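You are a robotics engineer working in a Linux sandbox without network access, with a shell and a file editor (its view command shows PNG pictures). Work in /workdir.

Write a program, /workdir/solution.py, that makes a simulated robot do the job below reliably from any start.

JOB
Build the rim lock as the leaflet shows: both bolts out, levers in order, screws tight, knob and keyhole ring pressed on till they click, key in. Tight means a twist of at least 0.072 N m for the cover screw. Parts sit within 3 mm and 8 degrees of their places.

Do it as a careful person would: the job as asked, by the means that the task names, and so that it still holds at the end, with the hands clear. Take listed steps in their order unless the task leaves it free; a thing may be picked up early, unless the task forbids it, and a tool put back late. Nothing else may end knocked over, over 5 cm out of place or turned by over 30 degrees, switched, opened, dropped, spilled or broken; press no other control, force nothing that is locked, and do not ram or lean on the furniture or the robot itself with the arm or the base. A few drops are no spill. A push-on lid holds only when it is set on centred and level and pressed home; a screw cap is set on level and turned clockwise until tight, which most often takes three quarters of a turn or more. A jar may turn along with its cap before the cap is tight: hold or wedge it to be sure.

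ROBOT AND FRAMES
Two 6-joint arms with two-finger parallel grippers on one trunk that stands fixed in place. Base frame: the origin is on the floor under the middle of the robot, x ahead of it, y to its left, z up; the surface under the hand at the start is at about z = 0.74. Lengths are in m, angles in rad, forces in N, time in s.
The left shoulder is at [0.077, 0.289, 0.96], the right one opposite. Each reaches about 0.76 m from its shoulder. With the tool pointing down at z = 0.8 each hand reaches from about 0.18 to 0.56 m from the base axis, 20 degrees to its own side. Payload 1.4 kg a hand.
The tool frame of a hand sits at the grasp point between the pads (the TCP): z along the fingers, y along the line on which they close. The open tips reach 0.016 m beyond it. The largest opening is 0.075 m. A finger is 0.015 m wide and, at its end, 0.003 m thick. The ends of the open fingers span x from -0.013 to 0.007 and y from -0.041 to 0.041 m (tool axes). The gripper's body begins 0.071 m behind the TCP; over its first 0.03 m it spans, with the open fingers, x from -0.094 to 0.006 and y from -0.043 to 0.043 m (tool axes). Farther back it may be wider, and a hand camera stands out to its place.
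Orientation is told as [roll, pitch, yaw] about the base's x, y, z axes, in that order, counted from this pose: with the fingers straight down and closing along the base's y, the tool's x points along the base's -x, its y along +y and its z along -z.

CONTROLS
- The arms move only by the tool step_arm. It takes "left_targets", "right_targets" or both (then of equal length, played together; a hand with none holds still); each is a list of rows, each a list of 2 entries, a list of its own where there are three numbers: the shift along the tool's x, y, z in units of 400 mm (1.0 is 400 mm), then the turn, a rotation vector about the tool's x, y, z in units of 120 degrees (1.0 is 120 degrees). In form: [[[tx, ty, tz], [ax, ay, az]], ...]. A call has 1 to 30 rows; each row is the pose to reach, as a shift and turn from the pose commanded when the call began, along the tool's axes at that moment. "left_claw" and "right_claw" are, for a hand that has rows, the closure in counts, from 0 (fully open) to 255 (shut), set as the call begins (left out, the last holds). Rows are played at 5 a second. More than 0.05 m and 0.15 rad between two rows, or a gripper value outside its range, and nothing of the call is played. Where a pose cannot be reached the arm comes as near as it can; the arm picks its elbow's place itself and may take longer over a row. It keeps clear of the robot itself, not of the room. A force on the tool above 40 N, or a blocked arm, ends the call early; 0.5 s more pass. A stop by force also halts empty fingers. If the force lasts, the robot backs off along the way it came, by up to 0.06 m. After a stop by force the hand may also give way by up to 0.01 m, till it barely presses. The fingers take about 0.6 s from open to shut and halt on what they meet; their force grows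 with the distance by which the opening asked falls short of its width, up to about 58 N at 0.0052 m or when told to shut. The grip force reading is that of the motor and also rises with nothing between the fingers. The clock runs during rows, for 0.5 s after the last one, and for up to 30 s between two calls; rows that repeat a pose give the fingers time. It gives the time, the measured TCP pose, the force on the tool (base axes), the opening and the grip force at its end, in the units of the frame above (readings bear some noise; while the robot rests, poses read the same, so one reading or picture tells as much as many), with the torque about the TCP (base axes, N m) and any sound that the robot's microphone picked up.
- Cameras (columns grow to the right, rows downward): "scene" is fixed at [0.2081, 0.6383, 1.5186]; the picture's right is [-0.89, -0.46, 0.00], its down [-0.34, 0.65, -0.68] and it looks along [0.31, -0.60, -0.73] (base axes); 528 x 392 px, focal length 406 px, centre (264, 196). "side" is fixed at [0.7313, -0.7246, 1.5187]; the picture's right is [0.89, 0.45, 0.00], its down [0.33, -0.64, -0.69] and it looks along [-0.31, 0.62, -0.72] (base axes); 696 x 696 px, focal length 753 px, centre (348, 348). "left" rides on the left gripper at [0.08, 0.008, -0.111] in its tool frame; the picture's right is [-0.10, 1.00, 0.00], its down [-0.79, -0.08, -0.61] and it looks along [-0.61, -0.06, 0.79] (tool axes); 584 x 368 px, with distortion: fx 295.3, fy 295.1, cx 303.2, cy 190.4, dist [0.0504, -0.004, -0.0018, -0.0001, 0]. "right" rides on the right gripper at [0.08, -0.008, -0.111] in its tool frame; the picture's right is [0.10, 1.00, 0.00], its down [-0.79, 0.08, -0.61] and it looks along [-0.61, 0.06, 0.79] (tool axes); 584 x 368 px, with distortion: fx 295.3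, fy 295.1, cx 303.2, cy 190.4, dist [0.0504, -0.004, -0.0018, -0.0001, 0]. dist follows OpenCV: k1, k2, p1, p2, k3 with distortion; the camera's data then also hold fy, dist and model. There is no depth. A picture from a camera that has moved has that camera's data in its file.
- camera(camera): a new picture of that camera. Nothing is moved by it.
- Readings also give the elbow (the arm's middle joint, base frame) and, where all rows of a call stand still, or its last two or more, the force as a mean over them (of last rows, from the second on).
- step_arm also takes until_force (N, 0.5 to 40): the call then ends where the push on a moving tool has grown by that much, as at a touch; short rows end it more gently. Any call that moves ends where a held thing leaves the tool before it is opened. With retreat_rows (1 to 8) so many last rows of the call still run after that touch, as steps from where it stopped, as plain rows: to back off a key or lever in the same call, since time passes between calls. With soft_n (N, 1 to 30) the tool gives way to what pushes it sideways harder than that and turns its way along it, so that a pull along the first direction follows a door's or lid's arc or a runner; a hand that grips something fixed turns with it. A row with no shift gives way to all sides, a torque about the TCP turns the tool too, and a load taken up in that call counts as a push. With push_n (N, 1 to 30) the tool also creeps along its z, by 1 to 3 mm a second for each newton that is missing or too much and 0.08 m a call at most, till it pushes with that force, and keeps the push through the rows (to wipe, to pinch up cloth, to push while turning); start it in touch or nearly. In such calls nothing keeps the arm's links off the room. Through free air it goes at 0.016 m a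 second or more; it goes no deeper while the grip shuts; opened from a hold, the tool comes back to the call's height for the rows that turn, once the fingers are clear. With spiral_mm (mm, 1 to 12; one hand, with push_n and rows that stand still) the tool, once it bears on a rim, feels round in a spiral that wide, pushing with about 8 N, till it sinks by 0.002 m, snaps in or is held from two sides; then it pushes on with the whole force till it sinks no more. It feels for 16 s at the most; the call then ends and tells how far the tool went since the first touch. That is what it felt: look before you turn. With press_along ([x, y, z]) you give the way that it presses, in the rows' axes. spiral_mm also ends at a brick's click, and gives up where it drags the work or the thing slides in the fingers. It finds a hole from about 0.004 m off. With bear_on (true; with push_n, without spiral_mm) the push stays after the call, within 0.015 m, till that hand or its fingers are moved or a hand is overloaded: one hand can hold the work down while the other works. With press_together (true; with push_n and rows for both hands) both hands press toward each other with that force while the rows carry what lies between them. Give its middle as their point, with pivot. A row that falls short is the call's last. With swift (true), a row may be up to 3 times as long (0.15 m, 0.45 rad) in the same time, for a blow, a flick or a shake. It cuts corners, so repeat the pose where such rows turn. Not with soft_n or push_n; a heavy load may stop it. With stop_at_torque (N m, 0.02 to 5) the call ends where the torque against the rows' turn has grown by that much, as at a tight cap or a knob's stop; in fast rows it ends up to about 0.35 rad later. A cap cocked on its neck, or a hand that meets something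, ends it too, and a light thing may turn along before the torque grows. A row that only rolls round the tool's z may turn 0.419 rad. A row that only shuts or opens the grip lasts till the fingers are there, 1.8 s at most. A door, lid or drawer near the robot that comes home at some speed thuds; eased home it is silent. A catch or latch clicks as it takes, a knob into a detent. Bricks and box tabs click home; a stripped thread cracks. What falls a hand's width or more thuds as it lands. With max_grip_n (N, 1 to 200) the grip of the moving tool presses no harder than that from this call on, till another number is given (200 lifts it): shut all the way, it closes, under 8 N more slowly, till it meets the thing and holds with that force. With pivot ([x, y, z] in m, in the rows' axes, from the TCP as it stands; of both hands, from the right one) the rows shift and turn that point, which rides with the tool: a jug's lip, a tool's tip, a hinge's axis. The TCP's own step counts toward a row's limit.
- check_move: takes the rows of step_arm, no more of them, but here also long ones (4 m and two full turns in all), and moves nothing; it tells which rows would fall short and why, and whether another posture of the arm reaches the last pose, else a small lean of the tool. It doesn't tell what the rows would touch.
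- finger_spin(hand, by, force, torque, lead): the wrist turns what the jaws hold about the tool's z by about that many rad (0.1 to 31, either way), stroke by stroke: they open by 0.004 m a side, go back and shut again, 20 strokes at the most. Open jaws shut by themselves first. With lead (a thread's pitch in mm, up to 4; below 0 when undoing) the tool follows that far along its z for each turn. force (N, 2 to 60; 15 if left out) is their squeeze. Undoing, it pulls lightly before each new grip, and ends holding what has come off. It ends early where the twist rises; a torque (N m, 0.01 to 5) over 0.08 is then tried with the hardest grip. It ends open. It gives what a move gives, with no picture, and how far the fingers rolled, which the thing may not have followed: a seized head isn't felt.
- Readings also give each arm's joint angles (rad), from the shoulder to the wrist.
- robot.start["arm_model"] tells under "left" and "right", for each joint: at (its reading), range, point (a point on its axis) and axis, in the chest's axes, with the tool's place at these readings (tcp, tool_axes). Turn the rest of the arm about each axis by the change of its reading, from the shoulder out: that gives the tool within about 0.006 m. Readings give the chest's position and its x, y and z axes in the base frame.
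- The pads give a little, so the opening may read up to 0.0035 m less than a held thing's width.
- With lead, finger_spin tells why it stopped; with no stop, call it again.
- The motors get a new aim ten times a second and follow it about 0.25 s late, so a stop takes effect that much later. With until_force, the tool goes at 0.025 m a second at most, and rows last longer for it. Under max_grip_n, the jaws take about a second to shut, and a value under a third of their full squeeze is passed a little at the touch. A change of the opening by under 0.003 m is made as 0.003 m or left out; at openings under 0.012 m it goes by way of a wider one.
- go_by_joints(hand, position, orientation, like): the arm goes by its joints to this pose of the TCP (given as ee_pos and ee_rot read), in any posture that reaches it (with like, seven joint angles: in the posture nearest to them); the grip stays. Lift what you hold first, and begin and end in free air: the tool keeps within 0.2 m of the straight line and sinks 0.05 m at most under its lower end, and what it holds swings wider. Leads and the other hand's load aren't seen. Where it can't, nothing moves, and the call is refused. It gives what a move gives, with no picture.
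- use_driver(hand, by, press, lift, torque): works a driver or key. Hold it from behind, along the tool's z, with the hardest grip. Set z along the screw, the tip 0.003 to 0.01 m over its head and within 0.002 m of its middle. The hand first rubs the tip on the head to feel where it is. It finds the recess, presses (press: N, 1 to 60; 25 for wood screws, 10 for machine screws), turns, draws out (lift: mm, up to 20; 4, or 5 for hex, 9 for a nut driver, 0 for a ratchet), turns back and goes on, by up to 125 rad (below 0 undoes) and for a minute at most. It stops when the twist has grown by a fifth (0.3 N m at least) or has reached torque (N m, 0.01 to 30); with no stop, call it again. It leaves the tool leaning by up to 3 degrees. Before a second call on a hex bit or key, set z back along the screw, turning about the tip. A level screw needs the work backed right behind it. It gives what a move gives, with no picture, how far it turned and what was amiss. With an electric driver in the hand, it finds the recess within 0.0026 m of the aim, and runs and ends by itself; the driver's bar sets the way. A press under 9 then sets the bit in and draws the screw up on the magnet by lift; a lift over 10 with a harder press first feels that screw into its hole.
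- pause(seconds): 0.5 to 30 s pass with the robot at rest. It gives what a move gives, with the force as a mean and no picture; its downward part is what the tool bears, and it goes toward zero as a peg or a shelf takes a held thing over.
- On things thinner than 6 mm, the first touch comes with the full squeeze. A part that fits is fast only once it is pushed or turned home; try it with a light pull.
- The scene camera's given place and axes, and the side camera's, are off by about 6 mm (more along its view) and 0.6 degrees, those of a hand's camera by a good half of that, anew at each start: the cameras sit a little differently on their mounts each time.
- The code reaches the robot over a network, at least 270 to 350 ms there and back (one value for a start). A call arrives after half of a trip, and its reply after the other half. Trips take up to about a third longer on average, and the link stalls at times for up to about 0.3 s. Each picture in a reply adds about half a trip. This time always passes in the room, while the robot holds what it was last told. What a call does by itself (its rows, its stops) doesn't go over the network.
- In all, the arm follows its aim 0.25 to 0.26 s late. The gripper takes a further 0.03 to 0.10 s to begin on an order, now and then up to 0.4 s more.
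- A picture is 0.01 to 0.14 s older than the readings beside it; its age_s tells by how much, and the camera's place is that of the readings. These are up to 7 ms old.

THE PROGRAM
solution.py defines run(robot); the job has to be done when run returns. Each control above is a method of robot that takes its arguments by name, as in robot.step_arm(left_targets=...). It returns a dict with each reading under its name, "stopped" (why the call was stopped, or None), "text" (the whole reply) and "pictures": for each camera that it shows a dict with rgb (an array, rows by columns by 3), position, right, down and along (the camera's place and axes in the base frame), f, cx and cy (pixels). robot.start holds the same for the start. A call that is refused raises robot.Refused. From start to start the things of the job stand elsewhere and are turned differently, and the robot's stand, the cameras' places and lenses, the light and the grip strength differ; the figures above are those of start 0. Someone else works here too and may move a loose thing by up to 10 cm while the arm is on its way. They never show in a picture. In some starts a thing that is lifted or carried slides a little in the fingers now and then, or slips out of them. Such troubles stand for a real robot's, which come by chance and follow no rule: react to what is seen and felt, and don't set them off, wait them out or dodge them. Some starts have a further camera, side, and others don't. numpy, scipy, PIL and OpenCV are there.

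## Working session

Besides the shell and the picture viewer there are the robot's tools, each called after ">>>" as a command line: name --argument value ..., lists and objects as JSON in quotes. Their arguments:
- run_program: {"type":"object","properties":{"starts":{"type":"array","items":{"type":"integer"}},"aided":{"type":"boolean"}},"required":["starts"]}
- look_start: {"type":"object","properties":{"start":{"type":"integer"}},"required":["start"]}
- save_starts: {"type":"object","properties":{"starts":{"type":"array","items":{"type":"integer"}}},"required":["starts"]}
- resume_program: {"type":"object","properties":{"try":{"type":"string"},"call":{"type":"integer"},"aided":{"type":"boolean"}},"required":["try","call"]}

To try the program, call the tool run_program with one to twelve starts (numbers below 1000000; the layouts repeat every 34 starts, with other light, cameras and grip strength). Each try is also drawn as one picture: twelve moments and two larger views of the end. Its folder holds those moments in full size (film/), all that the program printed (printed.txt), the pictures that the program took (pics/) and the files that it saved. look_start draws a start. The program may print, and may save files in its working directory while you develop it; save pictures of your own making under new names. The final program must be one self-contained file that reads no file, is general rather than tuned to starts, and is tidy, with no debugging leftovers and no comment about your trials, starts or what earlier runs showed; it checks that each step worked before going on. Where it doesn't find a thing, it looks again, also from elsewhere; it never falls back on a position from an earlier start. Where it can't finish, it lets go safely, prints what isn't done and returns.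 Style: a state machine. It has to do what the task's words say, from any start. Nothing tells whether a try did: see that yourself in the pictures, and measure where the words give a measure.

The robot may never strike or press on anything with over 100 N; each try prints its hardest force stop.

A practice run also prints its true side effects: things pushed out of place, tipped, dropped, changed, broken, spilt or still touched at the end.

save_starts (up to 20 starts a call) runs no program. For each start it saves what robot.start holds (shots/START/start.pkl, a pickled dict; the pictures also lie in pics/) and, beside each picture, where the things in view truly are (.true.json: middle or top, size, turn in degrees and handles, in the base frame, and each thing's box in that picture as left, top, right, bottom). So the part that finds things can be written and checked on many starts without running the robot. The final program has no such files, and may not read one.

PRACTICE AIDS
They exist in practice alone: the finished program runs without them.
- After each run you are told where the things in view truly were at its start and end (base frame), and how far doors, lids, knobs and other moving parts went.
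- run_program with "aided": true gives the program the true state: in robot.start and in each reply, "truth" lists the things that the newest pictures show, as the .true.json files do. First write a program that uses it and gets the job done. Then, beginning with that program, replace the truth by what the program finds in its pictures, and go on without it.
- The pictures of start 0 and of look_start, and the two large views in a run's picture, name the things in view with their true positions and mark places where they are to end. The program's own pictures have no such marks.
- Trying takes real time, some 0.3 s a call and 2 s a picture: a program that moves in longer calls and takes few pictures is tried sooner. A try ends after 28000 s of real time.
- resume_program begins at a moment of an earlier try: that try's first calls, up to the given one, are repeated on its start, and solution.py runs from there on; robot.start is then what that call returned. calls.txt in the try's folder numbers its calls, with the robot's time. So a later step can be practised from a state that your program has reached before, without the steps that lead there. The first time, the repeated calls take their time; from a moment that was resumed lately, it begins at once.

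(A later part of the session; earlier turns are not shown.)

```bash
cd /workdir && cat src/g_parts.py src/i_bench.py
```

```text
# ---------------------------------------------------------------- the parts and how to hold them

PAD = np.array([(x, 0, z) for z in np.arange(16, -12, -0.25) for x in np.arange(-27, 5.6, 0.25)
                if x >= -5.2 - (16 - z) * 0.8])
TILTS = steps(60, 7.5)
SPINS = [flat(0, 0, 0, yaw) for yaw in range(0, 360, 15)]


@dataclass
class Grip:
    tool: np.ndarray    # the tool's pose in the part's frame
    width: float
    slack: float        # how much wider than that the fingers come to it
    cost: float
    final: bool         # the part can be put home in this grip


def pinches(point, across, width, beyond, cost=0.0, final=True, down=-Z, tilts=TILTS, leans=(0,), slack=8.0):
    """Grips that close along `across` on a point, with the fingertips that far beyond it."""
    grips = []
    for tilt in tilts:
        r = turn(Y, tilt)
        depths = PAD @ r[2]
        spot = PAD[np.abs(depths - depths.max() + beyond) < 0.2].mean(0)
        for y, lean in itertools.product((across, -across), leans):
            axes = np.c_[np.cross(y, down), y, down] @ turn(X, lean)
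            grips.append(Grip(pose(point - axes @ r @ spot, axes @ r), width, slack,
                              cost + (lean / 12) ** 2, final and not lean))
    return grips


def round_about(point, width, beyond, yaws, cost=0.0):
    return [grip for yaw in yaws for grip in pinches(point, turn(Z, yaw) @ X, width, beyond, cost)]


def any_way(point, across, width, beyond, cost=1.0, down=-Z):
    """Grips from all sides on a line through a part. They only serve to carry it."""
    return [grip for quarter in range(4) for grip in pinches(point, across, width, beyond, cost, False,
                                                             turn(across, 90 * quarter) @ down, steps(45, 15), (-15, 0, 15))]


def askew(point, width, beyond, down):
    """Grips on a lying rod that bring it round as the fingers close."""
    return [grip for skew in (-40, -20, 20, 40)
            for grip in pinches(point, turn(down, skew) @ X, width, beyond, 1.5 + (skew / 25) ** 2, False, down,
                                steps(45, 15), (-15, 0, 15), 10 + abs(skew) / 4)]


def lying(shape, rotation=np.eye(3), height=0.0):
    """The pose in which a shape, so turned, rests with its middle over the origin."""
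    corners = np.vstack(shape.corners) @ rotation.T
    low, high = corners.min(0), corners.max(0)
    return pose((*-(low + high)[:2] / 2, height - low[2]), rotation)


@dataclass(eq=False)
class Thing:
    """Something on the bench, and how to know it in a picture."""
    name: str
    shape: Shape
    colour: str
    rests: list = None          # poses in which it may lie, the likeliest first
    mark: Shape = None          # the piece of it that has the colour, if not all
    ground: str = "table"       # what is seen round that piece; None for anything else
    cue: str = "shade"          # what shows its edges best against the table
    rock: float = 0.0           # mm and degrees by which it may lie off its resting pose
    twins: list = None          # turns that leave it as it was
    where: np.ndarray = None
    tumbled: bool = False       # it lies in none of its resting poses

    def __post_init__(self):
        self.rests = self.rests or [lying(self.shape)]
        self.twins = np.array(self.twins or [pose()])

    @property
    def middle(self):
        return apply(self.where, self.shape.centre)

    @property
    def looseness(self):
        """The spread of its pose, in base axes, about a fair guess of where it lies."""
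        return sigmas((5, 5, self.rock or 0.3), (self.rock or 0.2, self.rock or 0.2, 8))

    @property
    def least_score(self):
        """The share of its edges that has to show for it to count as seen."""
        return {"steel": 0.15, "brass": 0.35, "any": 0.45}.get(self.colour, 0.28)

    def nearest_rest(self, where):
        """The resting pose that is nearest to a fitted one."""
        rest, twin = min(itertools.product(self.rests, self.twins), key=lambda pair: np.linalg.norm(
            (pair[0][2] - (where @ pair[1])[2] + (0, 0, 0, TABLE)) * (50, 50, 50, 1)))
        turned = (where @ twin)[:3, :3] @ rest[:3, :3].T
        place = flat(0, 0, TABLE, heading(turned[:2, 0] + turned[1::-1, 1] * (1, -1))) @ rest @ inv(twin)
        return shifted(place, (apply(where, self.shape.centre) - apply(place, self.shape.centre)) * (1, 1, 0))

    def rests_at(self, where, within):
        """Tells whether a pose is within about so many mm of a resting one."""
        shift, angle = self.apart(where, self.nearest_rest(where))
        return shift < within + self.rock and angle < within * (2 + 40 / self.shape.radius) + self.rock

    def at_rest(self, where):
        return where if self.rock or self.tumbled else self.nearest_rest(where)

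    def lay(self, where, within):
        """Takes it to lie at a pose, or in the nearest resting pose if that is within so many mm."""
        self.tumbled = not self.rests_at(where, within)
        self.where = self.at_rest(where)

    def is_round(self, where):
        return len(self.twins) >= len(SPINS) and abs(where[2, 2]) > 0.9

    def apart(self, a, b):
        """By how many mm and degrees two poses of it differ."""
        shift = np.linalg.norm(twist_between(a, b, self.shape.centre)[:3])
        if len(self.twins) >= len(SPINS):
            cosine = a[:3, 2] @ b[:3, 2]
            return shift, np.degrees(np.arccos(min(1.0, abs(cosine) if self.shape in (SPRING, RING) else cosine)))
        return shift, min(angle_between(a @ twin, b) for twin in self.twins)


@dataclass(eq=False)
class Part(Thing):
    """A piece of the lock, and how it goes in."""
    home: np.ndarray = None     # its pose in the case's frame
    entry: float = 0.0          # how far above its home it begins to be guided
    drop: float = 0.0           # how far above its home the fingers may stop
    enough: float = 2.5         # up to this far above its home it may be let go
    proud: float = 2.2          # up to this far above its home it counts as being in, if not yet fast
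    weight: float = 0.2
    slides: bool = False        # nothing holds it in its place along its x
    tip: tuple = (0, 0, 0)      # the point of it that has the least room going in
    grips: list = None
    finish: str = None          # "screw" or "press", if it has to be made fast
    failed_grips: list = field(default_factory=list)
    fast: bool = False
    fitted: bool = False

    def is_in(self, home):
        """Tells whether it has gone into its place, whether or not it has been made fast."""
        shift = twist_between(home, self.where, self.shape.centre)
        return np.hypot(*shift[:2]) < 2.4 and -2.5 < shift[2] < self.proud and self.apart(home, self.where)[1] < 6.5

    def shunned(self, tools):
        """An extra cost on the grips that are like one that has failed."""
        return sum(1.5 * np.exp(((tools[:, :3, :3] * t[:3, :3]).sum((1, 2)) - 3) * 4) for t in self.failed_grips)


def fixtures():
    return (Thing("case", CASE, "dark", [pose()], mark=Shape(box(-75, 75, -56, 56, 8, RIM)), ground="warm"),
            Thing("lever rack", RACK, "warm"), Thing("spindle stand", STAND, "warm"),
            Thing("screwdriver", DRIVER, "any", [lying(DRIVER, turn(Y, 92))], ground=None, twins=SPINS))


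def works():
    """The parts that go into the case, in the leaflet's order."""
    yield Part("deadbolt", DEADBOLT, "brass", home=pose((*PIVOT, FLOOR)), entry=19, weight=1.45, slides=True, tip=(30, 0, 0),
               grips=pinches((78, 0, 9), Y, 24, 3) + pinches((101, 0, 10), Y, 24, 2, 1)
               + pinches((88.5, 0, 10), X, 36.1, 4, 0.3) + any_way((80, 0, 8), Y, 24, 3)
               + any_way((80, 0, 8), Z, 16, 3, down=Y) + any_way((35, 0, 1.5), Y, 20, 2, 2))
    tail = Shape(Prism(arc(0, 0, 9.5, 98, 262) + [(31, -13.8), (31, 10), (20.3, 12.3)], 0, 3))
    flat_grips = (pinches((42, 0, 1.5), Y, 28, 2.0) + pinches((42, 0, 1.5), Y, 28, 1.3, 0.5)
                  + pinches((12.4, 0, 1.5), X, 43.8, 1.3, 6, False, slack=4.5)
                  + pinches((60, 0, 1.5), X, 8, 1.3, 3.5, False, slack=4.5)
                  + any_way((42, 0, 1.5), Y, 28, 2.5, 2) + any_way((55, 0, 1.5), Y, 28, 1.5, 2)
                  + any_way((0, 0, 1.5), Y, 19.2, 1.5, 2) + any_way((20, 0, 1.5), Z, 3, 0.5, 2, Y))
    for k, colour in enumerate(("red", "yellow", "green", "blue", "white")):
        yield Part(f"{colour} lever", LEVER, colour, [lying(LEVER, height=14), lying(LEVER)], tail, None,
                   home=pose((*PIVOT, 15 + 3 * k)), entry=16 - 3 * k, drop=0.3, enough=min(4, 14.4 - 3 * k), weight=0.4,
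                   grips=flat_grips)
    yield Part("latch", LATCH, "brass", home=pose((-55.5, LATCH_LINE, FLOOR)), entry=19, weight=0.85, slides=True, tip=(85, 0, 0),
               grips=pinches((66, 0, 1.8), Y, 10, 1.8, 0.5) + pinches((127.5, 7, 11), X, 34, 2.5, 0.5)
               + any_way((119, 0, 8), Y, 20, 3, 0.5) + any_way((119, 0, 8), Z, 16, 3, down=Y)
               + any_way((85, 0, 1.8), Y, 10, 1.8))
    yield Part("follower", FOLLOWER, "brass", home=flat(*HUB, FLOOR, -90), entry=9, enough=3,
               grips=round_about((0, 0, 15.3), 17.8, 2.7, range(0, 180, 15), 0.4)
               + round_about((0, 0, 13), 17.8, 4, range(60, 121, 15)) + any_way((0, 0, 9), Y, 17.8, 3)
               + any_way((0, 0, 9), Z, 18, 3, down=Y) + any_way((23, 0, 9.5), Y, 7, 2.5, 2))
    yield Part("spring", SPRING, "steel", [lying(SPRING, turn(Y, 90), 0.4)], cue="tint",
               twins=[spin @ pose(r=turn(X, flip)) for spin in SPINS[::2] for flip in (0, 180)],
               home=pose((40.5, LATCH_LINE, 21.5), turn(Y, 90)), entry=12.5, drop=2, enough=4.5, proud=5.7,
               grips=pinches((0, 0, 0), Y, 12, 2.5, down=X) + pinches((0, 0, 0), Y, 12, 2.5, 0.7, down=X, slack=4.5)
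               + any_way((0, 0, 8), Y, 12, 3) + pinches((0, 0, 0), Z, 27, 3.5, 2, False, down=X))


def trim():
    """The cover and what goes onto it, in the leaflet's order."""
    yield Part("cover", COVER, "dark", [lying(COVER, height=8)], rock=12, home=pose((0, 0, RIM)), entry=4.3,
               enough=2, weight=2.9, tip=(-46, 0, 0),
               grips=[grip for off in steps(75, 15) for grip in round_about((*HUB, 9), 23.8, 5, [22 + off], (off / 35) ** 2)])
    level = turn(X, 79.5) @ -Z
    by_head = (pinches((0, 0, 15.9), X, 8.8, 3.5, tilts=[0]) + pinches((0, 0, 15.9), X, 8.8, 4, 1, down=level)
               + pinches((0, 0, 15.9), X, 8.8, 3.2, 1.2, False, level, leans=steps(20, 10))
               + askew((0, 0, 15.9), 8.8, 3.2, level)
               + pinches((0, 0, 8.9), np.cross(level, X), 17.8, 2.4, 3, False, level, steps(45, 15), (-15, 0, 15)))
    for name, hole in zip(("first", "second"), SCREW_HOLES):
        yield Part(f"{name} screw", SCREW, "steel", [lying(SCREW, turn(X, -79.5))], cue="tint", twins=SPINS,
                   home=pose((*hole, LID - 14)), entry=14, drop=6, enough=8.5, proud=9.5, grips=by_head, finish="screw")
    yield Part("spindle", SPINDLE, "steel", twins=SPINS[::6], home=flat(*HUB, FLOOR), entry=33.5, enough=6,
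               grips=round_about((0, 0, 47), 7.7, 7, range(0, 90, 15)) + pinches((0, 0, 49), X, 7.7, 3.5, 1, down=Y)
               + any_way((0, 0, 20), X, 8, 3.5))
    yield Part("rose", ROSE, "brass", twins=SPINS, home=pose((*HUB, LID)), entry=11.5, enough=4, weight=0.45,
               grips=pinches((0, 0, 1.2), X, 46, 1.2) + pinches((0, 0, 1.2), X, 46, 3, 1, False, Z)
               + pinches((0, 0, 1.2), X, 46, 3, 2, False, Y))
    yield Part("keyhole ring", RING, "brass", twins=[spin @ flip for spin in SPINS for flip in (pose(), pose(9 * Z, turn(X, 180)))],
               home=pose((*RING_SEAT, LID)), entry=4.2, proud=3.5, finish="press",
               grips=pinches((0, 0, 6.3), X, 32, 3.2) + pinches((0, 0, 4.5), X, 32, 3, 1, False, Y))
    yield Part("knob", KNOB, "white", twins=SPINS, home=pose((*HUB, 45.5)), entry=20.5, enough=15, proud=16, weight=1.4,
               finish="press", grips=pinches((0, 0, 32.3), X, 48.8, 10) + any_way((0, 0, 32.3), X, 48.8, 8) + any_way((0, 0, 8), X, 22.4, 4)
               + [grip for slope, width in ((30, 45.2), (45, 41.3), (60, 36.9)) for grip in pinches(
                   (0, 0, 32.3), turn(Y, slope) @ X, width, 8, slope / 12, False, turn(Y, slope) @ -Z, steps(75, 7.5))])
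    level, aside = turn(X, 97) @ -Z, np.arange(-45, 1, 7.5)    # at these tilts the camera sees the shank from the side
    yield Part("key", KEY, "steel", [lying(KEY, turn(X, -97))], cue="tint", home=pose((*KEYHOLE, FLOOR)), entry=26, enough=3,
               grips=pinches((0, 0, 76), Y, 3.6, 13, tilts=aside) + pinches((0, 0, 73.5), X, 32, 7, 0.5, tilts=aside)
               + pinches((0, 0, 76), Y, 3.6, 13, 5) + pinches((0, 0, 73.5), X, 32, 7, 5)
               + [grip for z in (38, 26) for grip in pinches((0, 0, z), X, 6, 4, (38 - z) / 12, False, level, leans=steps(30, 10))]
               + askew((0, 0, 38), 6, 4, level) + any_way((0, 0, 38), X, 6, 3, 1.5) + any_way((0, 0, 38), Y, 6, 3, 1.5))


# ---------------------------------------------------------------- what is known of the bench

class Bench:
    """The things on the bench, where they are, and the pictures that tell so."""
    HEADROOM, CLOSE = 22, (200, 230, 270, 340, 420)
    SPOTS = np.array(list(itertools.product(range(210, 820, 20), range(-530, 540, 20), [TABLE])))

    def __init__(self, arms):
        self.arms = arms
        self.case, self.rack, self.stand, self.driver = fixtures()
        self.parts = [*works(), *trim()]
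        self.named = {part.name: part for part in self.parts}
        self.things = [self.case, self.rack, self.stand, self.driver, *self.parts]
        self.views, self.bench_views, self.lock_views = [], [], []
        self.rounds = 0
        self.clutter = None

    def others(self, *things):
        return [(other.shape, other.where) for other in self.things if other.where is not None and other not in things]

    def over_lock(self, point, margin):
        return all(np.abs(apply(inv(self.case.where), point)[:2]) < np.add((75, 56), margin))

    def match(self, views, part, where):
        """A match for a part near a pose, by the cue that shows its edges best there."""
        cue = "shade" if self.over_lock(apply(where, part.shape.centre), 5) else part.cue
        return Match(views, part.shape, self.others(part), cue)

    def roof(self, points):
        """The height of whatever stands on the bench beneath or beside each point."""
        heights = self.clutter.roof(points)
        for shape, where in self.others():
            corners = apply(where, np.vstack(shape.corners))
            near = ((points > corners.min(0) - 20) & (points < corners.max(0) + 20))[..., :2].all(-1)
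            heights[near] = np.maximum(heights[near], corners[:, 2].max())
        return heights

    def leaflet_gap(self, points):
        return self.clutter.leaflet_gap(points)

    def use(self, arm):
        """Gets the other arm out of the way of this one."""
        for other in self.arms:
            if other is not arm:
                other.park()
        return arm

    def look_at(self, spot, distances=CLOSE):
        """A picture of a spot from the hand that can see it from most nearly above."""
        def awkwardness(arm):
            tools, flaws = arm.vantages(spot, distances)
            return (flaws + 0.05 * arm.effort(tools)).min(initial=np.inf)
        return self.use(min(self.arms, key=awkwardness)).look_at(spot, distances)

    def look_twice(self, spot, distances=CLOSE, details=()):
        """Two pictures of a spot, and of some details round it, from well apart; none if it is out of reach."""
        pairs = []
        for arm in self.arms:
            tools, flaws = arm.vantages(spot, distances)
            if len(details) and len(tools):
                own = next(view for view in self.bench_views if view.arm is arm)
                flaws += 3 * (1 - clarity(own, tools @ arm.mount, details)).sum(1)
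            pairs.append((*arm.stereo(spot, tools, flaws), arm))
        _, tools, arm = min(pairs, key=lambda pair: pair[0])
        return [self.look_from(arm, tool) for tool in tools]

    def look_from(self, arm, tool):
        self.use(arm).open_wide()
        arm.travel(tool)
        return arm.look()

    # ---- surveying

    def look_round(self):
        """Takes pictures till every spot of the bench has been in plain sight, each time from other places."""
        rng, views, wanted = np.random.default_rng(self.rounds), [], np.ones(len(self.SPOTS), np.float32)
        self.rounds += 1
        for arm in self.arms:
            self.use(arm).open_wide()
            own = arm.sign * self.SPOTS[:, 1] > 0
            tools = np.concatenate([rng.permutation(arm.vantages(spot, [340])[0])[:12] for spot in rng.choice(self.SPOTS[own], 200)])
            clarities, chosen = clarity(arm.look(), tools @ arm.mount, self.SPOTS), []
            while (gains := np.minimum(clarities, wanted) @ (own * wanted ** 2)).max() > 1.5:
                chosen.append(gains.argmax())
                wanted = np.maximum(wanted - clarities[chosen[-1]], 0)
            while chosen:
                views.append(self.look_from(arm, tools[chosen.pop(arm.effort(tools[chosen]).argmin())]))
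        return views

    def calibrate(self, sightings):
        adjust(self.arms, sightings)
        for view in self.views:
            view.arm.place(view)

    def settle_case(self, sightings):
        """Calibrates on the largest group of sightings of the case that agree."""
        poses = [sighting.view.camera @ sighting.seen for sighting in sightings]
        agree = np.array([[np.linalg.norm((a - b)[:3, 3]) < 50 and angle_between(a, b) < 15 for b in poses] for a in poses])
        best = np.argmax(agree @ [sighting.score for sighting in sightings])
        self.case.where = poses[best]
        self.calibrate(list(itertools.compress(sightings, agree[best])))

    def survey(self):
        """Finds the case, measures the arms against it, and then finds everything else."""
        self.bench_views = self.look_round()
        self.views += self.bench_views
        for arm in self.arms:
            own = [view for view in self.views if view.arm is arm]
            arm.find_eye([view.picture for view in own])
            for view in own:
                arm.place(view)
        self.views += [self.look_at(place[:3, 3], [380]) for _, place in likely_places(self.case, pose(), self.views, [], 1)]
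        sightings = list(filter(None, (first_sighting(self.case, view) for view in self.views)))
        if not sightings:
            raise Setback("the lock case was not found")
        self.settle_case(sightings)
        for arm in self.arms[::-1]:
            for tool in varied_vantages(arm, self.case.middle, 6):
                self.views.append(self.look_from(arm, tool))
                sightings += filter(None, [first_sighting(self.case, self.views[-1])])
        self.settle_case(sightings)
        plain = [part for part in self.parts if part.colour != "steel"]
        things = [self.rack, self.stand, *sorted(plain, key=lambda part: -part.shape.radius)]
        for _ in range(2):
            for thing in things:
                self.locate(thing, self.views)
            self.calibrate([sighting for view in self.views for thing in (self.case, *things)
                            if thing.where is not None and (sighting := next_sighting(thing, view, self.others(thing)))])
        self.locate(self.driver, self.views)
        self.named["spindle"].where = None if self.stand.where is None else shifted(self.stand.where, Z * 4)
        for name in ("key", "spring", "first screw", "second screw"):
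            self.identify(self.named[name], self.views)
        self.clutter = Clutter(self.views, self.others())
        for arm in self.arms:
            arm.ground = self
        seats = np.vstack([apply(self.case.where @ part.home, part.shape.some(8)) for part in self.parts])
        self.lock_views = [self.register(view) for view in self.look_twice(self.case.middle, (230, 260, 290), seats)]
        for view in self.bench_views + self.lock_views:
            view.keep(self.things)
        self.views = []

    def sightings(self, thing, views):
        """The places at which some pictures may show a thing, as (likelihood, pose), the likeliest first."""
        for rest in thing.rests:
            bottom = TABLE + apply(rest, np.vstack(thing.shape.corners))[:, 2].min()
            found = search(thing, rest, views, self.others(thing) if bottom < TABLE + 10 else self.others(thing, self.rack))
            if found and found[0][0] > 0.4 * thing.least_score:
                return found
        return []

    def locate(self, thing, views):
        """Looks for a thing in some pictures, and tells how likely it is to lie where it was found."""
        likelihood, where = (self.sightings(thing, views) or [(0, None)])[0]
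        thing.where, thing.tumbled = where if likelihood > thing.least_score / 2 else None, False
        return likelihood

    def identify(self, part, views):
        """Locates a part with close looks at its likeliest places, since from afar a stain or a glint may pass for it."""
        part.where = None
        for _, where in self.sightings(part, views)[:4]:
            views += self.look_twice(apply(where, part.shape.centre))
            if self.locate(part, views) > 0.5 * part.least_score + 0.12:
                break

    def sight_lock(self, view, *in_front):
        """The case's pose as a close picture has it."""
        cover = self.named["cover"]
        anchor, place = (cover, cover.home) if cover.fitted else (self.case, pose())
        match = Match([view], anchor.shape, [*self.others(anchor), *in_front])
        _, found = track(match, anchor.where, pose(anchor.middle), sigmas((1.5, 1.5, 0.6), (0.3, 0.3, 0.7)),
                         (steps(6, 1), steps(6, 1), [0], [0], [0], steps(2, 1)))
        return found @ inv(place)

    def register(self, view):
        """Corrects a picture's camera so that it shows the case where that is known to be."""
        view.camera = self.case.where @ inv(self.sight_lock(view)) @ view.camera
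        return view


class Clutter:
    """Where the table bears something that is none of the known things."""
    HEIGHT, LAYER = 28, 12

    def __init__(self, views, known):
        chart = Chart(views, TABLE + 3, known, "table")
        x, y = np.moveaxis(chart.cells[..., :2], -1, 0)
        taken = ndimage.binary_opening(chart.looks[0] < -0.5, np.ones((4, 4)))
        leaflet = ndimage.binary_opening(taken & (x > LEAFLET_FOOT) & (np.abs(y) < 500), np.ones((12, 50)))
        foot = ndimage.minimum_filter1d(np.where(leaflet, x, np.inf).min(0), 25)
        heights = np.where(leaflet, np.minimum((x - foot) / LEAFLET_SLOPE, LEAFLET_TOP), -1)
        heights[-1] = LEAFLET_TOP
        self.low = chart.low
        self.distances = np.array([ndimage.distance_transform_edt(~solid).astype(np.float16) * Chart.CELL for solid in (
            taken, *[heights >= level for level in range(0, LEAFLET_TOP + 1, self.LAYER)])])

    def _at(self, layers, points):
        cells = np.clip(np.rint((points[..., :2] - self.low) / Chart.CELL), 0, np.array(self.distances.shape[1:]) - 1)
        return self.distances[(layers, *np.moveaxis(cells.astype(int), -1, 0))]

    def gap(self, points):
        return np.maximum(self._at(0, points), points[..., 2] - TABLE - self.HEIGHT)

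    def roof(self, points):
        tall = np.where(points[..., 0] > LEAFLET_FOOT + 80, 100, self.HEIGHT + 10)
        return TABLE + np.where(self._at(0, points) < 20, tall, 10)

    def leaflet_gap(self, points):
        """How far points stay from the leaflet that leans at the back of the bench."""
        up = points[..., 2] - TABLE
        return np.maximum(self._at(1 + up.clip(0, LEAFLET_TOP).astype(int) // self.LAYER, points), up - LEAFLET_TOP)
```

```bash
cd /workdir && cat src/j_plan.py src/e_find.py src/d_wfit.py
```

```text
# ---------------------------------------------------------------- choosing hands and grips

RELEASE = 3.5
HAND = hand_points(0)
SPREAD = hand_points(1) - HAND
SIGHT = np.linspace((80, 0, -111), (15, 0, 16), 10)
MARGIN = np.clip(-HAND[:, 2] - 10, 0, 35) / 5


def moved(tools, by):
    tools = tools.copy()
    tools[..., :3, 3] += by
    return tools


def hand_at(tools, openings):
    return apply_each(tools, HAND + SPREAD * np.asarray(openings)[..., None, None])


def roomiest_opening(tool, width, least, things):
    """The opening, at least so much over a part's width, that leaves the fingers most room from it and from other things."""
    openings = np.minimum(width + np.arange(least, 17, 1.5), WIDEST)
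    points = hand_at(tool[None], openings)
    dip = np.maximum(TABLE + 0.5 - points[..., 2].min(1), 0)
    return openings[np.min([gaps(points, things).min(1), (openings - width) / 2, 9 - 3 * dip], axis=0).argmax()]


def spread_out(tools, costs, count):
    """Indices of up to so many cheap grips that differ in their attitudes."""
    costs, chosen = costs.copy(), []
    while len(chosen) < count and np.isfinite(costs).any():
        chosen.append(costs.argmin())
        likeness = (tools[:, :3, :3] * tools[chosen[-1], :3, :3]).sum((1, 2))
        costs += np.exp((likeness - 3) * 8)
        costs[chosen[-1]] = np.inf
    return np.array(chosen, int)


@dataclass
class Plan:
    """A hand takes a part and puts it home, or sets it down at `stop`, or holds it out there for the other.

    With `drag` it only lays a fingertip on the part and draws it that far.
    """
    cost: float = np.inf
    arm: Arm = None
    grip: Grip = None
    stop: np.ndarray = None
    taker: Arm = None
    taker_grip: Grip = None
    drag: np.ndarray = None


def cheapest(*plans):
    return min(plans, key=lambda plan: plan.cost, default=Plan())


class Planner:
    """Weighs all grips of a part by reach and clearance, for each hand and each way to its home."""
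    RELAY, HANDOVER = 3.0, 3.5
    MEETING = np.array([330.0, 0.0, TABLE + 190])

    def __init__(self, bench, part):
        self.bench, self.part, self.others = bench, part, bench.others(part)
        grips = [g for g in part.grips if (part.shape.gap(hand_at(g.tool, g.width + g.slack)) - MARGIN).min() > 0.4]
        self.grips = [Grip(twin @ g.tool, g.width, g.slack, g.cost, g.final) for twin in part.twins for g in grips]
        self.tools, self.widths, self.slacks, self.own, final = (np.array([getattr(g, key) for g in self.grips])
                                                                 for key in ("tool", "width", "slack", "cost", "final"))
        self.own += part.shunned(self.tools)
        self.home = {}
        for arm in bench.arms:
            costs = np.full(len(final), np.inf)
            costs[final] = self.home_costs(arm, self.tools[final], self.widths[final])
            self.home[arm] = np.tile(costs.reshape(len(part.twins), -1).min(0), len(part.twins))

    # ---- what a pose of the hand costs

    def reach_costs(self, arm, tools, rise):
        leeway = np.minimum(arm.leeway(tools), arm.leeway(moved(tools, rise)))
        return np.where(leeway > 2, 5 / np.maximum(leeway, 1) + 2.5 * (1 + tools[..., 2, 2]), np.inf)

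    def costs(self, arm, tools, widths, slacks, rise, most=400):
        """The cost of each pose of the hand, which comes to it from `rise` away."""
        costs = self.reach_costs(arm, tools, rise)
        ok = np.isfinite(costs) & (platform_gap(apply_each(tools, SIGHT)) > 8).all(1)
        heights = tools[ok, 2, :3] @ HAND.T + tools[ok, 2, :3] @ SPREAD.T * widths[ok, None] + tools[ok, 2, 3:]
        ok[ok] = (heights - MARGIN > TABLE - 0.6).all(1)
        rise = np.broadcast_to(rise, (len(tools), 3))
        for some in np.array_split(np.flatnonzero(ok), ok.sum() // most + 1):
            points = hand_at(tools[some], (widths + slacks)[some])
            free = ((self.bench.leaflet_gap(points) > MARGIN) & (platform_gap(points) > 25)).all(1)
            room = np.min([(gaps(points + share * rise[some, None], self.others) - MARGIN).min(1)
                           for share in (0, 0.2, 0.5)], axis=0)
            cluttered = (self.bench.clutter.gap(points) < MARGIN + 1).mean(1)
            costs[some] += np.where(free & (room > 0), np.maximum(3 - room, 0) ** 2 / 4, np.inf) + 4 * np.sqrt(cluttered)
        return np.where(ok, costs, np.inf)

    def home_costs(self, arm, tools, widths, lift=0.0):
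        home = shifted(self.bench.case.where @ self.part.home, Z * (self.part.drop + lift))
        steepness = unit(apply_each(home @ tools, SIGHT[:1])[:, 0] - apply(home, self.part.tip))[:, 2]
        return self.costs(arm, home @ tools, widths, RELEASE, Z * (self.part.entry + 15)) + 2 * (1 - steepness)

    def pick_costs(self, arm, where, among=slice(None)):
        tools = where @ self.tools[among]
        return self.costs(arm, tools, self.widths[among], self.slacks[among], 30 * way_in(tools)) + self.own[among]

    def down_costs(self, arm, places, tools, widths):
        """What it costs to set the part down in some grips, and by how much it falls as the fingers touch first."""
        falls = np.maximum(TABLE - hand_at(places @ tools, widths)[..., 2].min(1), 0)
        return self.costs(arm, moved(places @ tools, falls[:, None] * Z), widths, 8, 35 * Z) + falls / 3, falls

    # ---- the ways home

    def without_stop(self, picks):
        plans = []
        for arm, costs in picks.items():
            g = np.argmin(costs + self.home[arm])
            plans.append(Plan(costs[g] + self.home[arm][g], arm, self.grips[g]))
        return cheapest(*plans)

    def handovers(self, arm, among):
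        """For each of some grips, the best plan that passes the part on to the other hand."""
        taker = next(other for other in self.bench.arms if other is not arm)
        onward = self.home[taker] + self.own
        takes = spread_out(self.tools, onward, 40)
        attitudes = Rotation.random(700, random_state=0).as_matrix()
        stops = np.array([pose(self.MEETING - r @ self.part.shape.centre, r) for r in attitudes])
        give, take = (self.reach_costs(a, t := stops[:, None] @ self.tools[k], -45 * t[..., :3, 2])
                      + 3 * np.maximum(a.sign * t[..., 1, 2] + 0.4, 0) for a, k in ((arm, among), (taker, takes)))
        plans = []
        for column, g in enumerate(among):
            giver = [(shape, self.tools[g] @ where) for shape, where in hand_shapes(self.widths[g] + RELEASE)]
            room = np.min([(gaps(hand_at(self.tools[takes] @ pose(-Z * back), (self.widths + self.slacks)[takes]), giver)
                            - MARGIN).min(1, initial=99) for back in (0, 15)], axis=0)
            total = give[:, column, None] + take + onward[takes] + np.where(room > 0.5, 3 / np.maximum(room, 0.5), np.inf)
            plans.append(Plan())
            if np.isfinite(total).any():
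                stop, t = np.unravel_index(total.argmin(), total.shape)
                plans[-1] = Plan(total.min() + self.HANDOVER, arm, self.grips[g], stops[stop], taker, self.grips[takes[t]])
        return plans

    def with_handover(self, picks):
        plans = []
        for arm, costs in picks.items():
            among = spread_out(self.tools, costs, 25)
            for g, plan in zip(among, self.handovers(arm, among)):
                plan.cost += costs[g]
                plans.append(plan)
        return cheapest(*plans)

    def free_places(self, rest):
        """Poses on the table, in one attitude, with room all round."""
        rng = np.random.default_rng(len(self.part.failed_grips))
        places = np.array([flat(x, y, TABLE, yaw) @ rest for x, y, yaw in rng.uniform((250, -400, 0), (520, 400, 360), (2500, 3))])
        points = apply_each(places, self.part.shape.some(60))
        room = np.minimum(gaps(points, self.others), self.bench.clutter.gap(points)).min(1)
        return places[(room > min(11, room.max() - 0.1)) & (points[..., 0].min(1) > 225)][:600]

    def with_relay(self, picks, rest, onward):
        """The best plan that sets the part down, in that attitude, where a hand can take it better."""
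        places = self.free_places(rest)
        upright = 3 * (1 + (rest @ self.tools)[:, 2, 2])
        firsts = {arm: spread_out(self.tools, costs + upright, 30) for arm, costs in picks.items()}
        seconds = {arm: spread_out(self.tools, costs + self.own + upright, 40) for arm, costs in onward.items()}
        rough = sum(np.min([(self.reach_costs(arm, places[:, None] @ self.tools[among], 45 * Z) + costs[arm][among])
                            .min(1, initial=np.inf) for arm, among in side.items()], axis=0)
                    for side, costs in ((firsts, picks), (seconds, onward)))
        best = Plan()
        for place in places[np.argsort(rough)[:25]]:
            again = min((self.pick_costs(arm, place, among) + onward[arm][among]).min(initial=np.inf)
                        for arm, among in seconds.items())
            for arm, among in firsts.items():
                costs, falls = self.down_costs(arm, place, self.tools[among], self.widths[among])
                total = picks[arm][among] + costs + again + self.RELAY
                if total.min(initial=np.inf) < best.cost:
                    k = total.argmin()
                    best = Plan(total[k], arm, self.grips[among[k]], shifted(place, falls[k] * Z))
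        return best

    def drags(self):
        """The shifts along the bench that have room, and what taking the part costs after each."""
        part = self.part
        points = apply(part.where, part.shape.some(80))
        among = np.flatnonzero((part.where @ self.tools)[:, 2, 2] < -0.5)
        among = among[::len(among) // 700 + 1]
        for by in (turn(Z, yaw) @ X * length for yaw in range(0, 360, 30) for length in (25, 55, 90)):
            swept = points + np.linspace(by / 6, by, 8)[:, None] + Z
            if gaps(swept, self.others).min() > 0 and self.bench.clutter.gap(swept[-1]).min() > 0 and swept[..., 0].min() > 215:
                cost = min(self.pick_costs(arm, shifted(part.where, by), among).min(initial=np.inf) for arm in self.bench.arms)
                yield by, min(cost, 20 + (part.middle + by)[0] / 50) + np.linalg.norm(by) / 40

    def with_drag(self):
        """The best plan that draws the part, under a fingertip, to where it can be taken."""
        part, plans = self.part, []
        skin = apply(part.where, part.shape.skin)
        crest = skin[skin[:, 2] > skin[:, 2].max() - 1.5]
        turns = Rotation.random(5000, random_state=len(part.failed_grips)).as_matrix()
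        drags = sorted(self.drags(), key=lambda drag: drag[1])[:5]
        for arm, opening in itertools.product(self.bench.arms, (0.0, WIDEST)):
            spot = crest[np.argmin(np.linalg.norm(crest - arm.linkage.base, axis=1)
                                   + 2 * np.linalg.norm(crest - part.middle, axis=1))]
            tips = hand_points(opening)[:20] @ np.swapaxes(turns, 1, 2)
            lowest = np.exp(tips[..., 2:].min(1, keepdims=True) - tips[..., 2:])
            tools = np.array([pose(spot - tip, r) for tip, r in zip((tips * lowest).sum(1) / lowest.sum(1), turns)])
            tools = tools[(turns[:, 2, 2] < -0.3) & (turns[:, 2, 0] < 0.6)]
            widths = np.full(len(tools), opening)
            costs = self.costs(arm, tools, widths, 0, 20 * Z) + opening / 50 + part.shunned(inv(part.where) @ tools)
            among = np.argsort(costs)[:60]
            for by, onward in drags:
                total = costs[among] + sum(self.costs(arm, moved(tools[among], share * by), widths[among], 0, 20 * Z)
                                           for share in (0.5, 1)) / 4
                tool = inv(part.where) @ tools[among[total.argmin()]]
                plans.append(Plan(total.min() + onward, arm, Grip(tool, opening, 0, 0, False), drag=by))
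        return cheapest(*plans)

    def for_pressing(self):
        """The hand and grip that take the part most nearly upright in its home."""
        home = self.bench.case.where @ self.part.home
        slants = np.degrees(np.arccos(np.clip(-(home @ self.tools)[:, 2, 2], -1, 1)))
        return self.without_stop({arm: self.pick_costs(arm, home) + slants for arm in self.bench.arms})

    def best(self):
        part = self.part
        picks = {arm: self.pick_costs(arm, part.where) for arm in self.bench.arms}
        upright = lying(part.shape, part.rests[0][:3, :3])
        plan = self.without_stop(picks)
        if plan.cost > self.RELAY + 1.5:
            plan = cheapest(plan, self.with_relay(picks, upright, self.home))
        if plan.cost > self.HANDOVER + 3:
            plan = cheapest(plan, self.with_handover(picks))
        if not np.isfinite(plan.cost):
            rest = lying(part.shape, part.where[:3, :3])
            onward = {arm: np.full(len(self.grips), np.inf) for arm in self.bench.arms}
            for arm, costs in onward.items():
                among = spread_out(self.tools, self.own + 10 * (1 + (rest @ self.tools)[:, 2, 2]), 25)
                costs[among] = [p.cost for p in self.handovers(arm, among)]
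            plan = self.with_relay(picks, rest, onward)
        return plan if np.isfinite(plan.cost) else self.with_drag()

    def face_home(self, hold):
        """Takes the held part as that of its twins which goes home best, and tells whether it can go home at all."""
        in_hands = hold.in_hand @ self.part.twins
        costs = self.home_costs(hold.arm, np.linalg.inv(in_hands), np.full(len(in_hands), hold.grip.width), 2.0)
        hold.in_hand, hold.seat = in_hands[costs.argmin()], hold.seat @ self.part.twins[costs.argmin()]
        return np.isfinite(costs.min())

    def way_down(self, hold):
        """A place on the table for a part that is in a hand, in its usual attitude if that can be."""
        for attitude in (self.part.rests[0], hold.where):
            places = self.free_places(lying(self.part.shape, attitude[:3, :3]))
            costs, falls = self.down_costs(hold.arm, places, inv(hold.in_hand), np.full(len(places), hold.arm.opening))
            if np.isfinite(costs).any():
                return shifted(places[costs.argmin()], falls[costs.argmin()] * Z)
        raise Setback(f"there is no place to set the {self.part.name} down")


# ---------------------------------------------------------------- finding things by their colours

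def ramp(values, low, high):
    return np.clip((values - low) / (high - low), 0, 1)


def sharpness(sights):
    """How large the table looks along some lines of sight; 1 from 250 mm straight above."""
    return np.abs(sights[..., 2]) * 250 / (sights ** 2).sum(-1)


def silhouette(view, things, grow):
    """Marks the pixels that some things may cover."""
    mask = np.zeros(view.rgb.shape[:2], np.uint8)
    for shape, where in things:
        for corners in shape.corners:
            points = apply(where, corners)
            points = points[(points - view.eye) @ view.camera[:3, 2] > 10]
            if len(points) > 2:
                cv2.fillConvexPoly(mask, cv2.convexHull(np.rint(view.project(points)).astype(np.int32)), 1)
    return cv2.dilate(mask, np.ones((2 * grow + 1,) * 2, np.uint8)) > 0


def clarity(view, cameras, spots):
    """From 0 to 1, how well each spot on the table would show if a picture were taken from each of some poses."""
    free = np.pad(~silhouette(view, view.hand_shapes(), 14)[14:-14, 14:-14], 14).astype(np.float32)
    return np.array([sample(free, view.project(apply(view.camera @ inv(camera), spots)))
                     * ramp(sharpness(spots - camera[:3, 3]), 0.28, 0.55).astype(np.float32) for camera in cameras])


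def materials(view):
    """How much each pixel looks like each material, from 0 to 255, judged against the table near it."""
    tints = view.tints(0.8)
    light, green, blue = np.moveaxis(tints, -1, 0)
    free = ~silhouette(view, view.hand_shapes(), 4)
    teal = free & (green > 0.1) & (green < 0.45) & (blue < 0.7 * green + 0.02) & (blue > -0.15)
    usual = np.median(tints[teal], axis=0) if teal.sum() > 500 else np.array([4.9, 0.2, 0.0])
    plain = free & (np.abs(green - usual[1]) < 0.09) & (np.abs(blue - usual[2]) < 0.06)
    bright = (light > usual[0] + 0.3) & (green > -0.03) & (blue > -0.15)
    broad = cv2.morphologyEx((bright | ~free).astype(np.uint8), cv2.MORPH_OPEN, np.ones((61, 61), np.uint8)) > 0
    sunlit = free & bright & (broad | (green > 0.06))
    weights = ((plain & (light > usual[0] - 0.25)) | sunlit).astype(np.float32)[..., None]
    sums = cv2.GaussianBlur(np.dstack([tints * weights, weights]), (0, 0), 14)
    light, green, blue = np.moveaxis(tints - (sums[..., :3] + 0.01 * usual) / (sums[..., 3:] + 0.01), -1, 0)
    warm = ramp(-green - blue, 0.22, 0.42) * ramp(-blue, 0.02, 0.1)
    dark = ramp(-light, -0.3, -0.1) * ramp(blue - green, 0.1, 0.2) * (1 - warm)
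    foreign = np.maximum(ramp(-green, 0.04, 0.11), ramp(np.abs(blue), 0.1, 0.2))
    glaring = ramp(light, 0.05, 0.25) * foreign
    shares = {"free": free, "table": 1 - foreign, "any": foreign, "warm": warm, "dark": dark, "steel": foreign * (1 - warm),
              "brass": np.maximum(warm, glaring), "white": glaring * ramp(blue, -0.22, -0.12),
              "yellow": ramp(-blue, 0.3, 0.5) * ramp(-green, 0.1, 0.2), "red": ramp(blue - green, 0.5, 0.8),
              "green": ramp(green - blue, 0.25, 0.5), "blue": ramp(blue, 0.2, 0.35)}
    return {name: (share * 255).astype(np.uint8) for name, share in shares.items()}


class Chart:
    """What some pictures show of a level plane, seen from above.

    For each material named, `looks` tells from -1 to 1 how much each cell looks like it; slightly below 0 where it was not seen.
    """
    CELL = 2.0
    LOW, HIGH = np.array([150.0, -660.0]), np.array([830.0, 600.0])

    def __init__(self, views, height, known, *names):
        eyes = np.array([view.eye[:2] for view in views])
        self.low = np.maximum(self.LOW, eyes.min(0) - 420)
        axes = [np.arange(a, b, self.CELL) for a, b in zip(self.low, np.minimum(self.HIGH, eyes.max(0) + 420))]
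        self.cells = np.dstack([*np.meshgrid(*axes, indexing="ij"), np.full([len(a) for a in axes], height)])
        votes, weights = -0.0002, 0.001
        for view in views:
            view.materials = view.materials or materials(view)
            uv = view.project(self.cells).astype(np.float32)
            clear = ((view.materials["free"] > 0) & ~silhouette(view, known, 2)).astype(np.float32)
            weight = cv2.remap(clear, uv, None, cv2.INTER_LINEAR) * sharpness(self.cells - view.eye).astype(np.float32) ** 4
            shares = np.array([cv2.remap(view.materials[name], uv, None, cv2.INTER_LINEAR) for name in names])
            votes, weights = votes + weight * (shares / np.float32(127.5) - 1), weights + weight
        self.looks = votes / weights


def table_top(looks):
    """Marks the cells of a chart that lie within the table's edges, given how much each looks like the table."""
    plain, patch = (looks > 0.3).astype(np.uint8), np.ones((11, 11), np.uint8)
    plain = cv2.morphologyEx(plain, cv2.MORPH_OPEN, patch, borderValue=0)
    return plain.any() and cv2.fillConvexPoly(plain, cv2.convexHull(cv2.findNonZero(plain)), 1) > 0


def stencils(shape, rest, yaws):
    """For each yaw, weights over the shape's footprint and over a band round it."""
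    stride = 2 if shape.radius > 50 else 1
    voxels = stride * np.argwhere(shape.voxels[::stride, ::stride, ::stride])
    points = apply(rest, shape.origin + (voxels + 0.5) * shape.VOXEL)[:, :2]
    half = int(np.linalg.norm(points, axis=1).max() / Chart.CELL) + 10
    fine = np.zeros((4 * (2 * half + 1),) * 2, np.uint8)
    fine[tuple((4 * (points / Chart.CELL + half + 0.5)).astype(int).T)] = 1
    fine = cv2.morphologyEx(fine, cv2.MORPH_CLOSE, np.ones((3, 3), np.uint8))
    away = ndimage.distance_transform_edt(1 - fine) * Chart.CELL / 4
    masks = np.dstack([fine, (away > 2 + shape.radius / 60) & (away < 7 + shape.radius / 20)]).astype(np.float32)
    masks = cv2.resize(masks, None, fx=0.25, fy=0.25, interpolation=cv2.INTER_AREA)
    for yaw in yaws:
        turned = cv2.warpAffine(masks, cv2.getRotationMatrix2D((half, half), yaw, 1), masks.shape[:2])
        yield np.moveaxis(turned / turned.sum((0, 1)), -1, 0)


def likely_places(part, rest, views, known, count):
    """The places at which the colours best suit the part, as (suitability, frame on the table)."""
    mark = part.mark or part.shape
    chart = Chart(views, TABLE + apply(rest, mark.centre)[2], known, part.colour, part.ground or part.colour)
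    inside, around = chart.looks[0], chart.looks[1] * (1 if part.ground else -1)
    top = table_top(around) if part.ground == "table" else True
    if part.cue == "tint":    # it might be the end of something larger
        around = around - 4 * np.maximum(-around - 0.25, 0)
    yaws = [0.0] if part.is_round(rest) else np.arange(0, 360, np.clip(600 / mark.radius, 4, 20))
    best, headings = np.full_like(inside, -1), np.zeros_like(inside)
    for yaw, (inner, outer) in zip(yaws, stencils(mark, rest, yaws)):
        fit = (cv2.filter2D(inside, -1, inner, borderType=cv2.BORDER_CONSTANT)
               + cv2.filter2D(around, -1, outer, borderType=cv2.BORDER_CONSTANT)) / 2
        headings[fit > best], best = yaw, np.maximum(best, fit)
    best *= top
    peaks = np.argwhere((best == ndimage.maximum_filter(best, int(mark.radius / 5) + 5)) & (best > 0.22))
    peaks = sorted(map(tuple, peaks), key=lambda cell: -best[cell])[:count]
    return [(best[i, j], flat(*chart.cells[i, j, :2], TABLE, float(headings[i, j]))) for i, j in peaks]


def best_views(views, shape, where, known, count):
    """The pictures that show most of a shape, and show it largest."""
    points = apply(where, shape.some(40))
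    worth = [view.sees(points, known).mean() ** 2 * view.eye[2] / np.linalg.norm(view.eye - points.mean(0)) ** 2
             for view in views]
    return [views[k] for k in np.argsort(worth)[::-1][:count] if worth[k] > 0.3 * max(worth)]


def fit_lying(part, guess, views, known):
    """Score and pose of a part that lies about where its colours were seen."""
    shift, yaw = 4 + part.shape.radius / 30, 6 + 400 / part.shape.radius
    match = Match(views, part.shape, known, part.cue)
    frame = pose(apply(guess, part.shape.centre))
    stride = max(1.0, shift / 6)
    yaws = [0] if part.is_round(guess) else steps(yaw, min(5.0, 150 * stride / part.shape.radius))
    guess = match.search(guess, frame, steps(shift, stride), steps(shift, stride), [0], [0], [0], yaws)
    if part.rock:
        for scale in (1, 0.5):
            rock = steps(part.rock * scale, 4 * scale)
            guess = match.search(guess, frame, *[steps(6 * scale, 3 * scale)] * 2, rock, rock, rock, steps(2, 2) * scale)
    found = match.refine(guess, frame, part.looseness + sigmas((0, 0, 0.8), 0))
    return match.score(found), found


def score_singly(part, where, views, known):
    """A part's mean score by both cues in each picture by itself, since each camera may be a little off."""
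    matches = [Match([view], part.shape, known, cue) for view in views for cue in ("shade", "tint")]
    frame, doubt = pose(apply(where, part.shape.centre)), sigmas((1.5, 1.5, 0.5), (0.3, 0.3, 3))
    return np.mean([match.score(match.refine(where, frame, doubt)) for match in matches])


def search(part, rest, views, known):
    """Sightings of a part as (likelihood, pose), the best first."""
    sightings, middle = [], pose(apply(rest, (part.mark or part.shape).centre) * (1, 1, 0))
    for suitability, place in likely_places(part, rest, views, known, 6 if part.cue == "tint" else 3):
        chosen = best_views(views, part.shape, place @ rest, known, 3)
        score, found = max((fit_lying(part, place @ middle @ flat(0, 0, 0, flip) @ inv(middle) @ rest, chosen, known)
                            for flip in ((0,) if part.is_round(rest) else (0, 180))), key=lambda fit: fit[0])
        if (gaps(apply(found, part.shape.some(100)), known) < 0.5).mean() < 0.15:
            score = score_singly(part, found, chosen, known) if part.cue == "tint" and chosen else score
            sightings.append((score * suitability, found))
    return sorted(sightings, key=lambda s: -s[0])

def twist_about(frame, twist):
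    """The motion, in the base frame, of a twist given in the axes of `frame`."""
    return frame @ pose(twist[:3], rot(twist[3:])) @ inv(frame)


def pixel_motion(view, points, frame):
    """How the points' pixels move with each of the six parts of a twist."""
    axes = frame[:3, :3].T
    moves = [*axes, *np.cross(axes[:, None], points - frame[:3, 3])]
    uv = view.project(points)
    return np.stack([(view.project(points + 1e-3 * move) - uv) * 1e3 for move in moves], -1)


class Match:
    """Lays a shape's edges over those in some pictures."""

    def __init__(self, views, shape, others=(), cue="shade"):
        self.views, self.shape, self.others, self.cue = views, shape, others, cue
        self.covariance = None

    def _edges(self, where, most):
        """For each picture, up to `most` of the visible edge pieces in the shape's own frame."""
        for view in self.views:
            points, tangents = view.visible_edges(self.shape, where, self.others, most)
            if len(points) > 5:
                yield view, points, tangents

    def search(self, guess, frame, *ranges):
        """The best of the poses on a grid of twists (six ranges, in mm and degrees) about `frame`."""
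        twists = np.array(list(itertools.product(*ranges))) * sigmas(1, 1)
        total = -1e-4 * np.linalg.norm(twists, axis=1)
        for view, points, tangents in self._edges(guess, 500):
            points, tangents = apply(guess, points), tangents @ guess[:3, :3].T
            uv, normals, lengths = view.outline(points, tangents)
            motion = pixel_motion(view, points, frame).reshape(-1, 6)
            for chunk in np.array_split(np.arange(len(twists)), len(twists) // 2000 + 1):
                moved = uv + (twists[chunk] @ motion.T).reshape(len(chunk), -1, 2)
                contrast = view.contrast(moved, normals, self.cue, coarse=True)
                total[chunk] += (contrast / (contrast + 2)) @ np.minimum(lengths, 1.5)
        return twist_about(frame, twists[total.argmax()]) @ guess

    def refine(self, guess, frame, doubt, spreads=(2.5, 1.5, 1, 0.7, 0.7)):
        """Least-squares pose near the guess; `doubt` holds the guess's spread in the axes of `frame`."""
        twist, where = np.zeros(6), guess
        for step, spread in enumerate(spreads):
            if step in (0, len(spreads) - 2):
                edges = list(self._edges(where, 2500))
            normal, pull = np.diag(doubt ** -2.0), -twist / doubt ** 2
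            for view, points, tangents in edges:
                points = apply(where, points)
                uv, normals, lengths = view.outline(points, tangents @ where[:3, :3].T)
                offsets, trust = view.edge_offsets(uv, normals, spread, self.cue)
                rows = np.einsum("nik,ni->nk", pixel_motion(view, points, frame), normals)
                weights = trust * np.minimum(lengths, 1.5) / (2 + spread ** 2)
                normal += (rows.T * weights) @ rows
                pull += rows.T @ (weights * offsets)
            twist += np.linalg.solve(normal, pull * (1.5 if step < len(spreads) - 1 else 1))
            where = twist_about(frame, twist) @ guess
        axes = np.kron(np.eye(2), frame[:3, :3])
        self.covariance = axes @ np.linalg.inv(normal) @ axes.T
        return where

    def ribbing(self, view, where):
        """A factor for how plainly a picture shows the coils of a spring; 1 if it cannot tell."""
        if self.shape is not SPRING or np.linalg.norm(view.eye - where[:3, 3]) > 280:
            return 1.0
        points = apply(where, [(x, 0, z) for x in (-2, 0, 2) for z in steps(9, 0.5)])
        uv, normals, _ = view.outline(points, where[:3, 2])
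        contrast = view.contrast(uv, normals[:, ::-1] * (1, -1), "shade")[view.sees(points, self.others)]
        return (np.sum(0.3 + 2.5 * contrast / (contrast + 3)) + 10) / (len(contrast) + 10)

    def score(self, where):
        """The share, from 0 to 1, of the shape's visible edges that the pictures bear out."""
        found, expected = 0.0, 15.0
        for view, points, tangents in self._edges(where, 1500):
            uv, normals, lengths = view.outline(apply(where, points), tangents @ where[:3, :3].T)
            found += view.edge_offsets(uv, normals, 0.7, self.cue)[1] @ np.minimum(lengths, 1.5) * self.ribbing(view, where)
            expected += np.minimum(lengths, 1.5).sum()
        return found / expected
```

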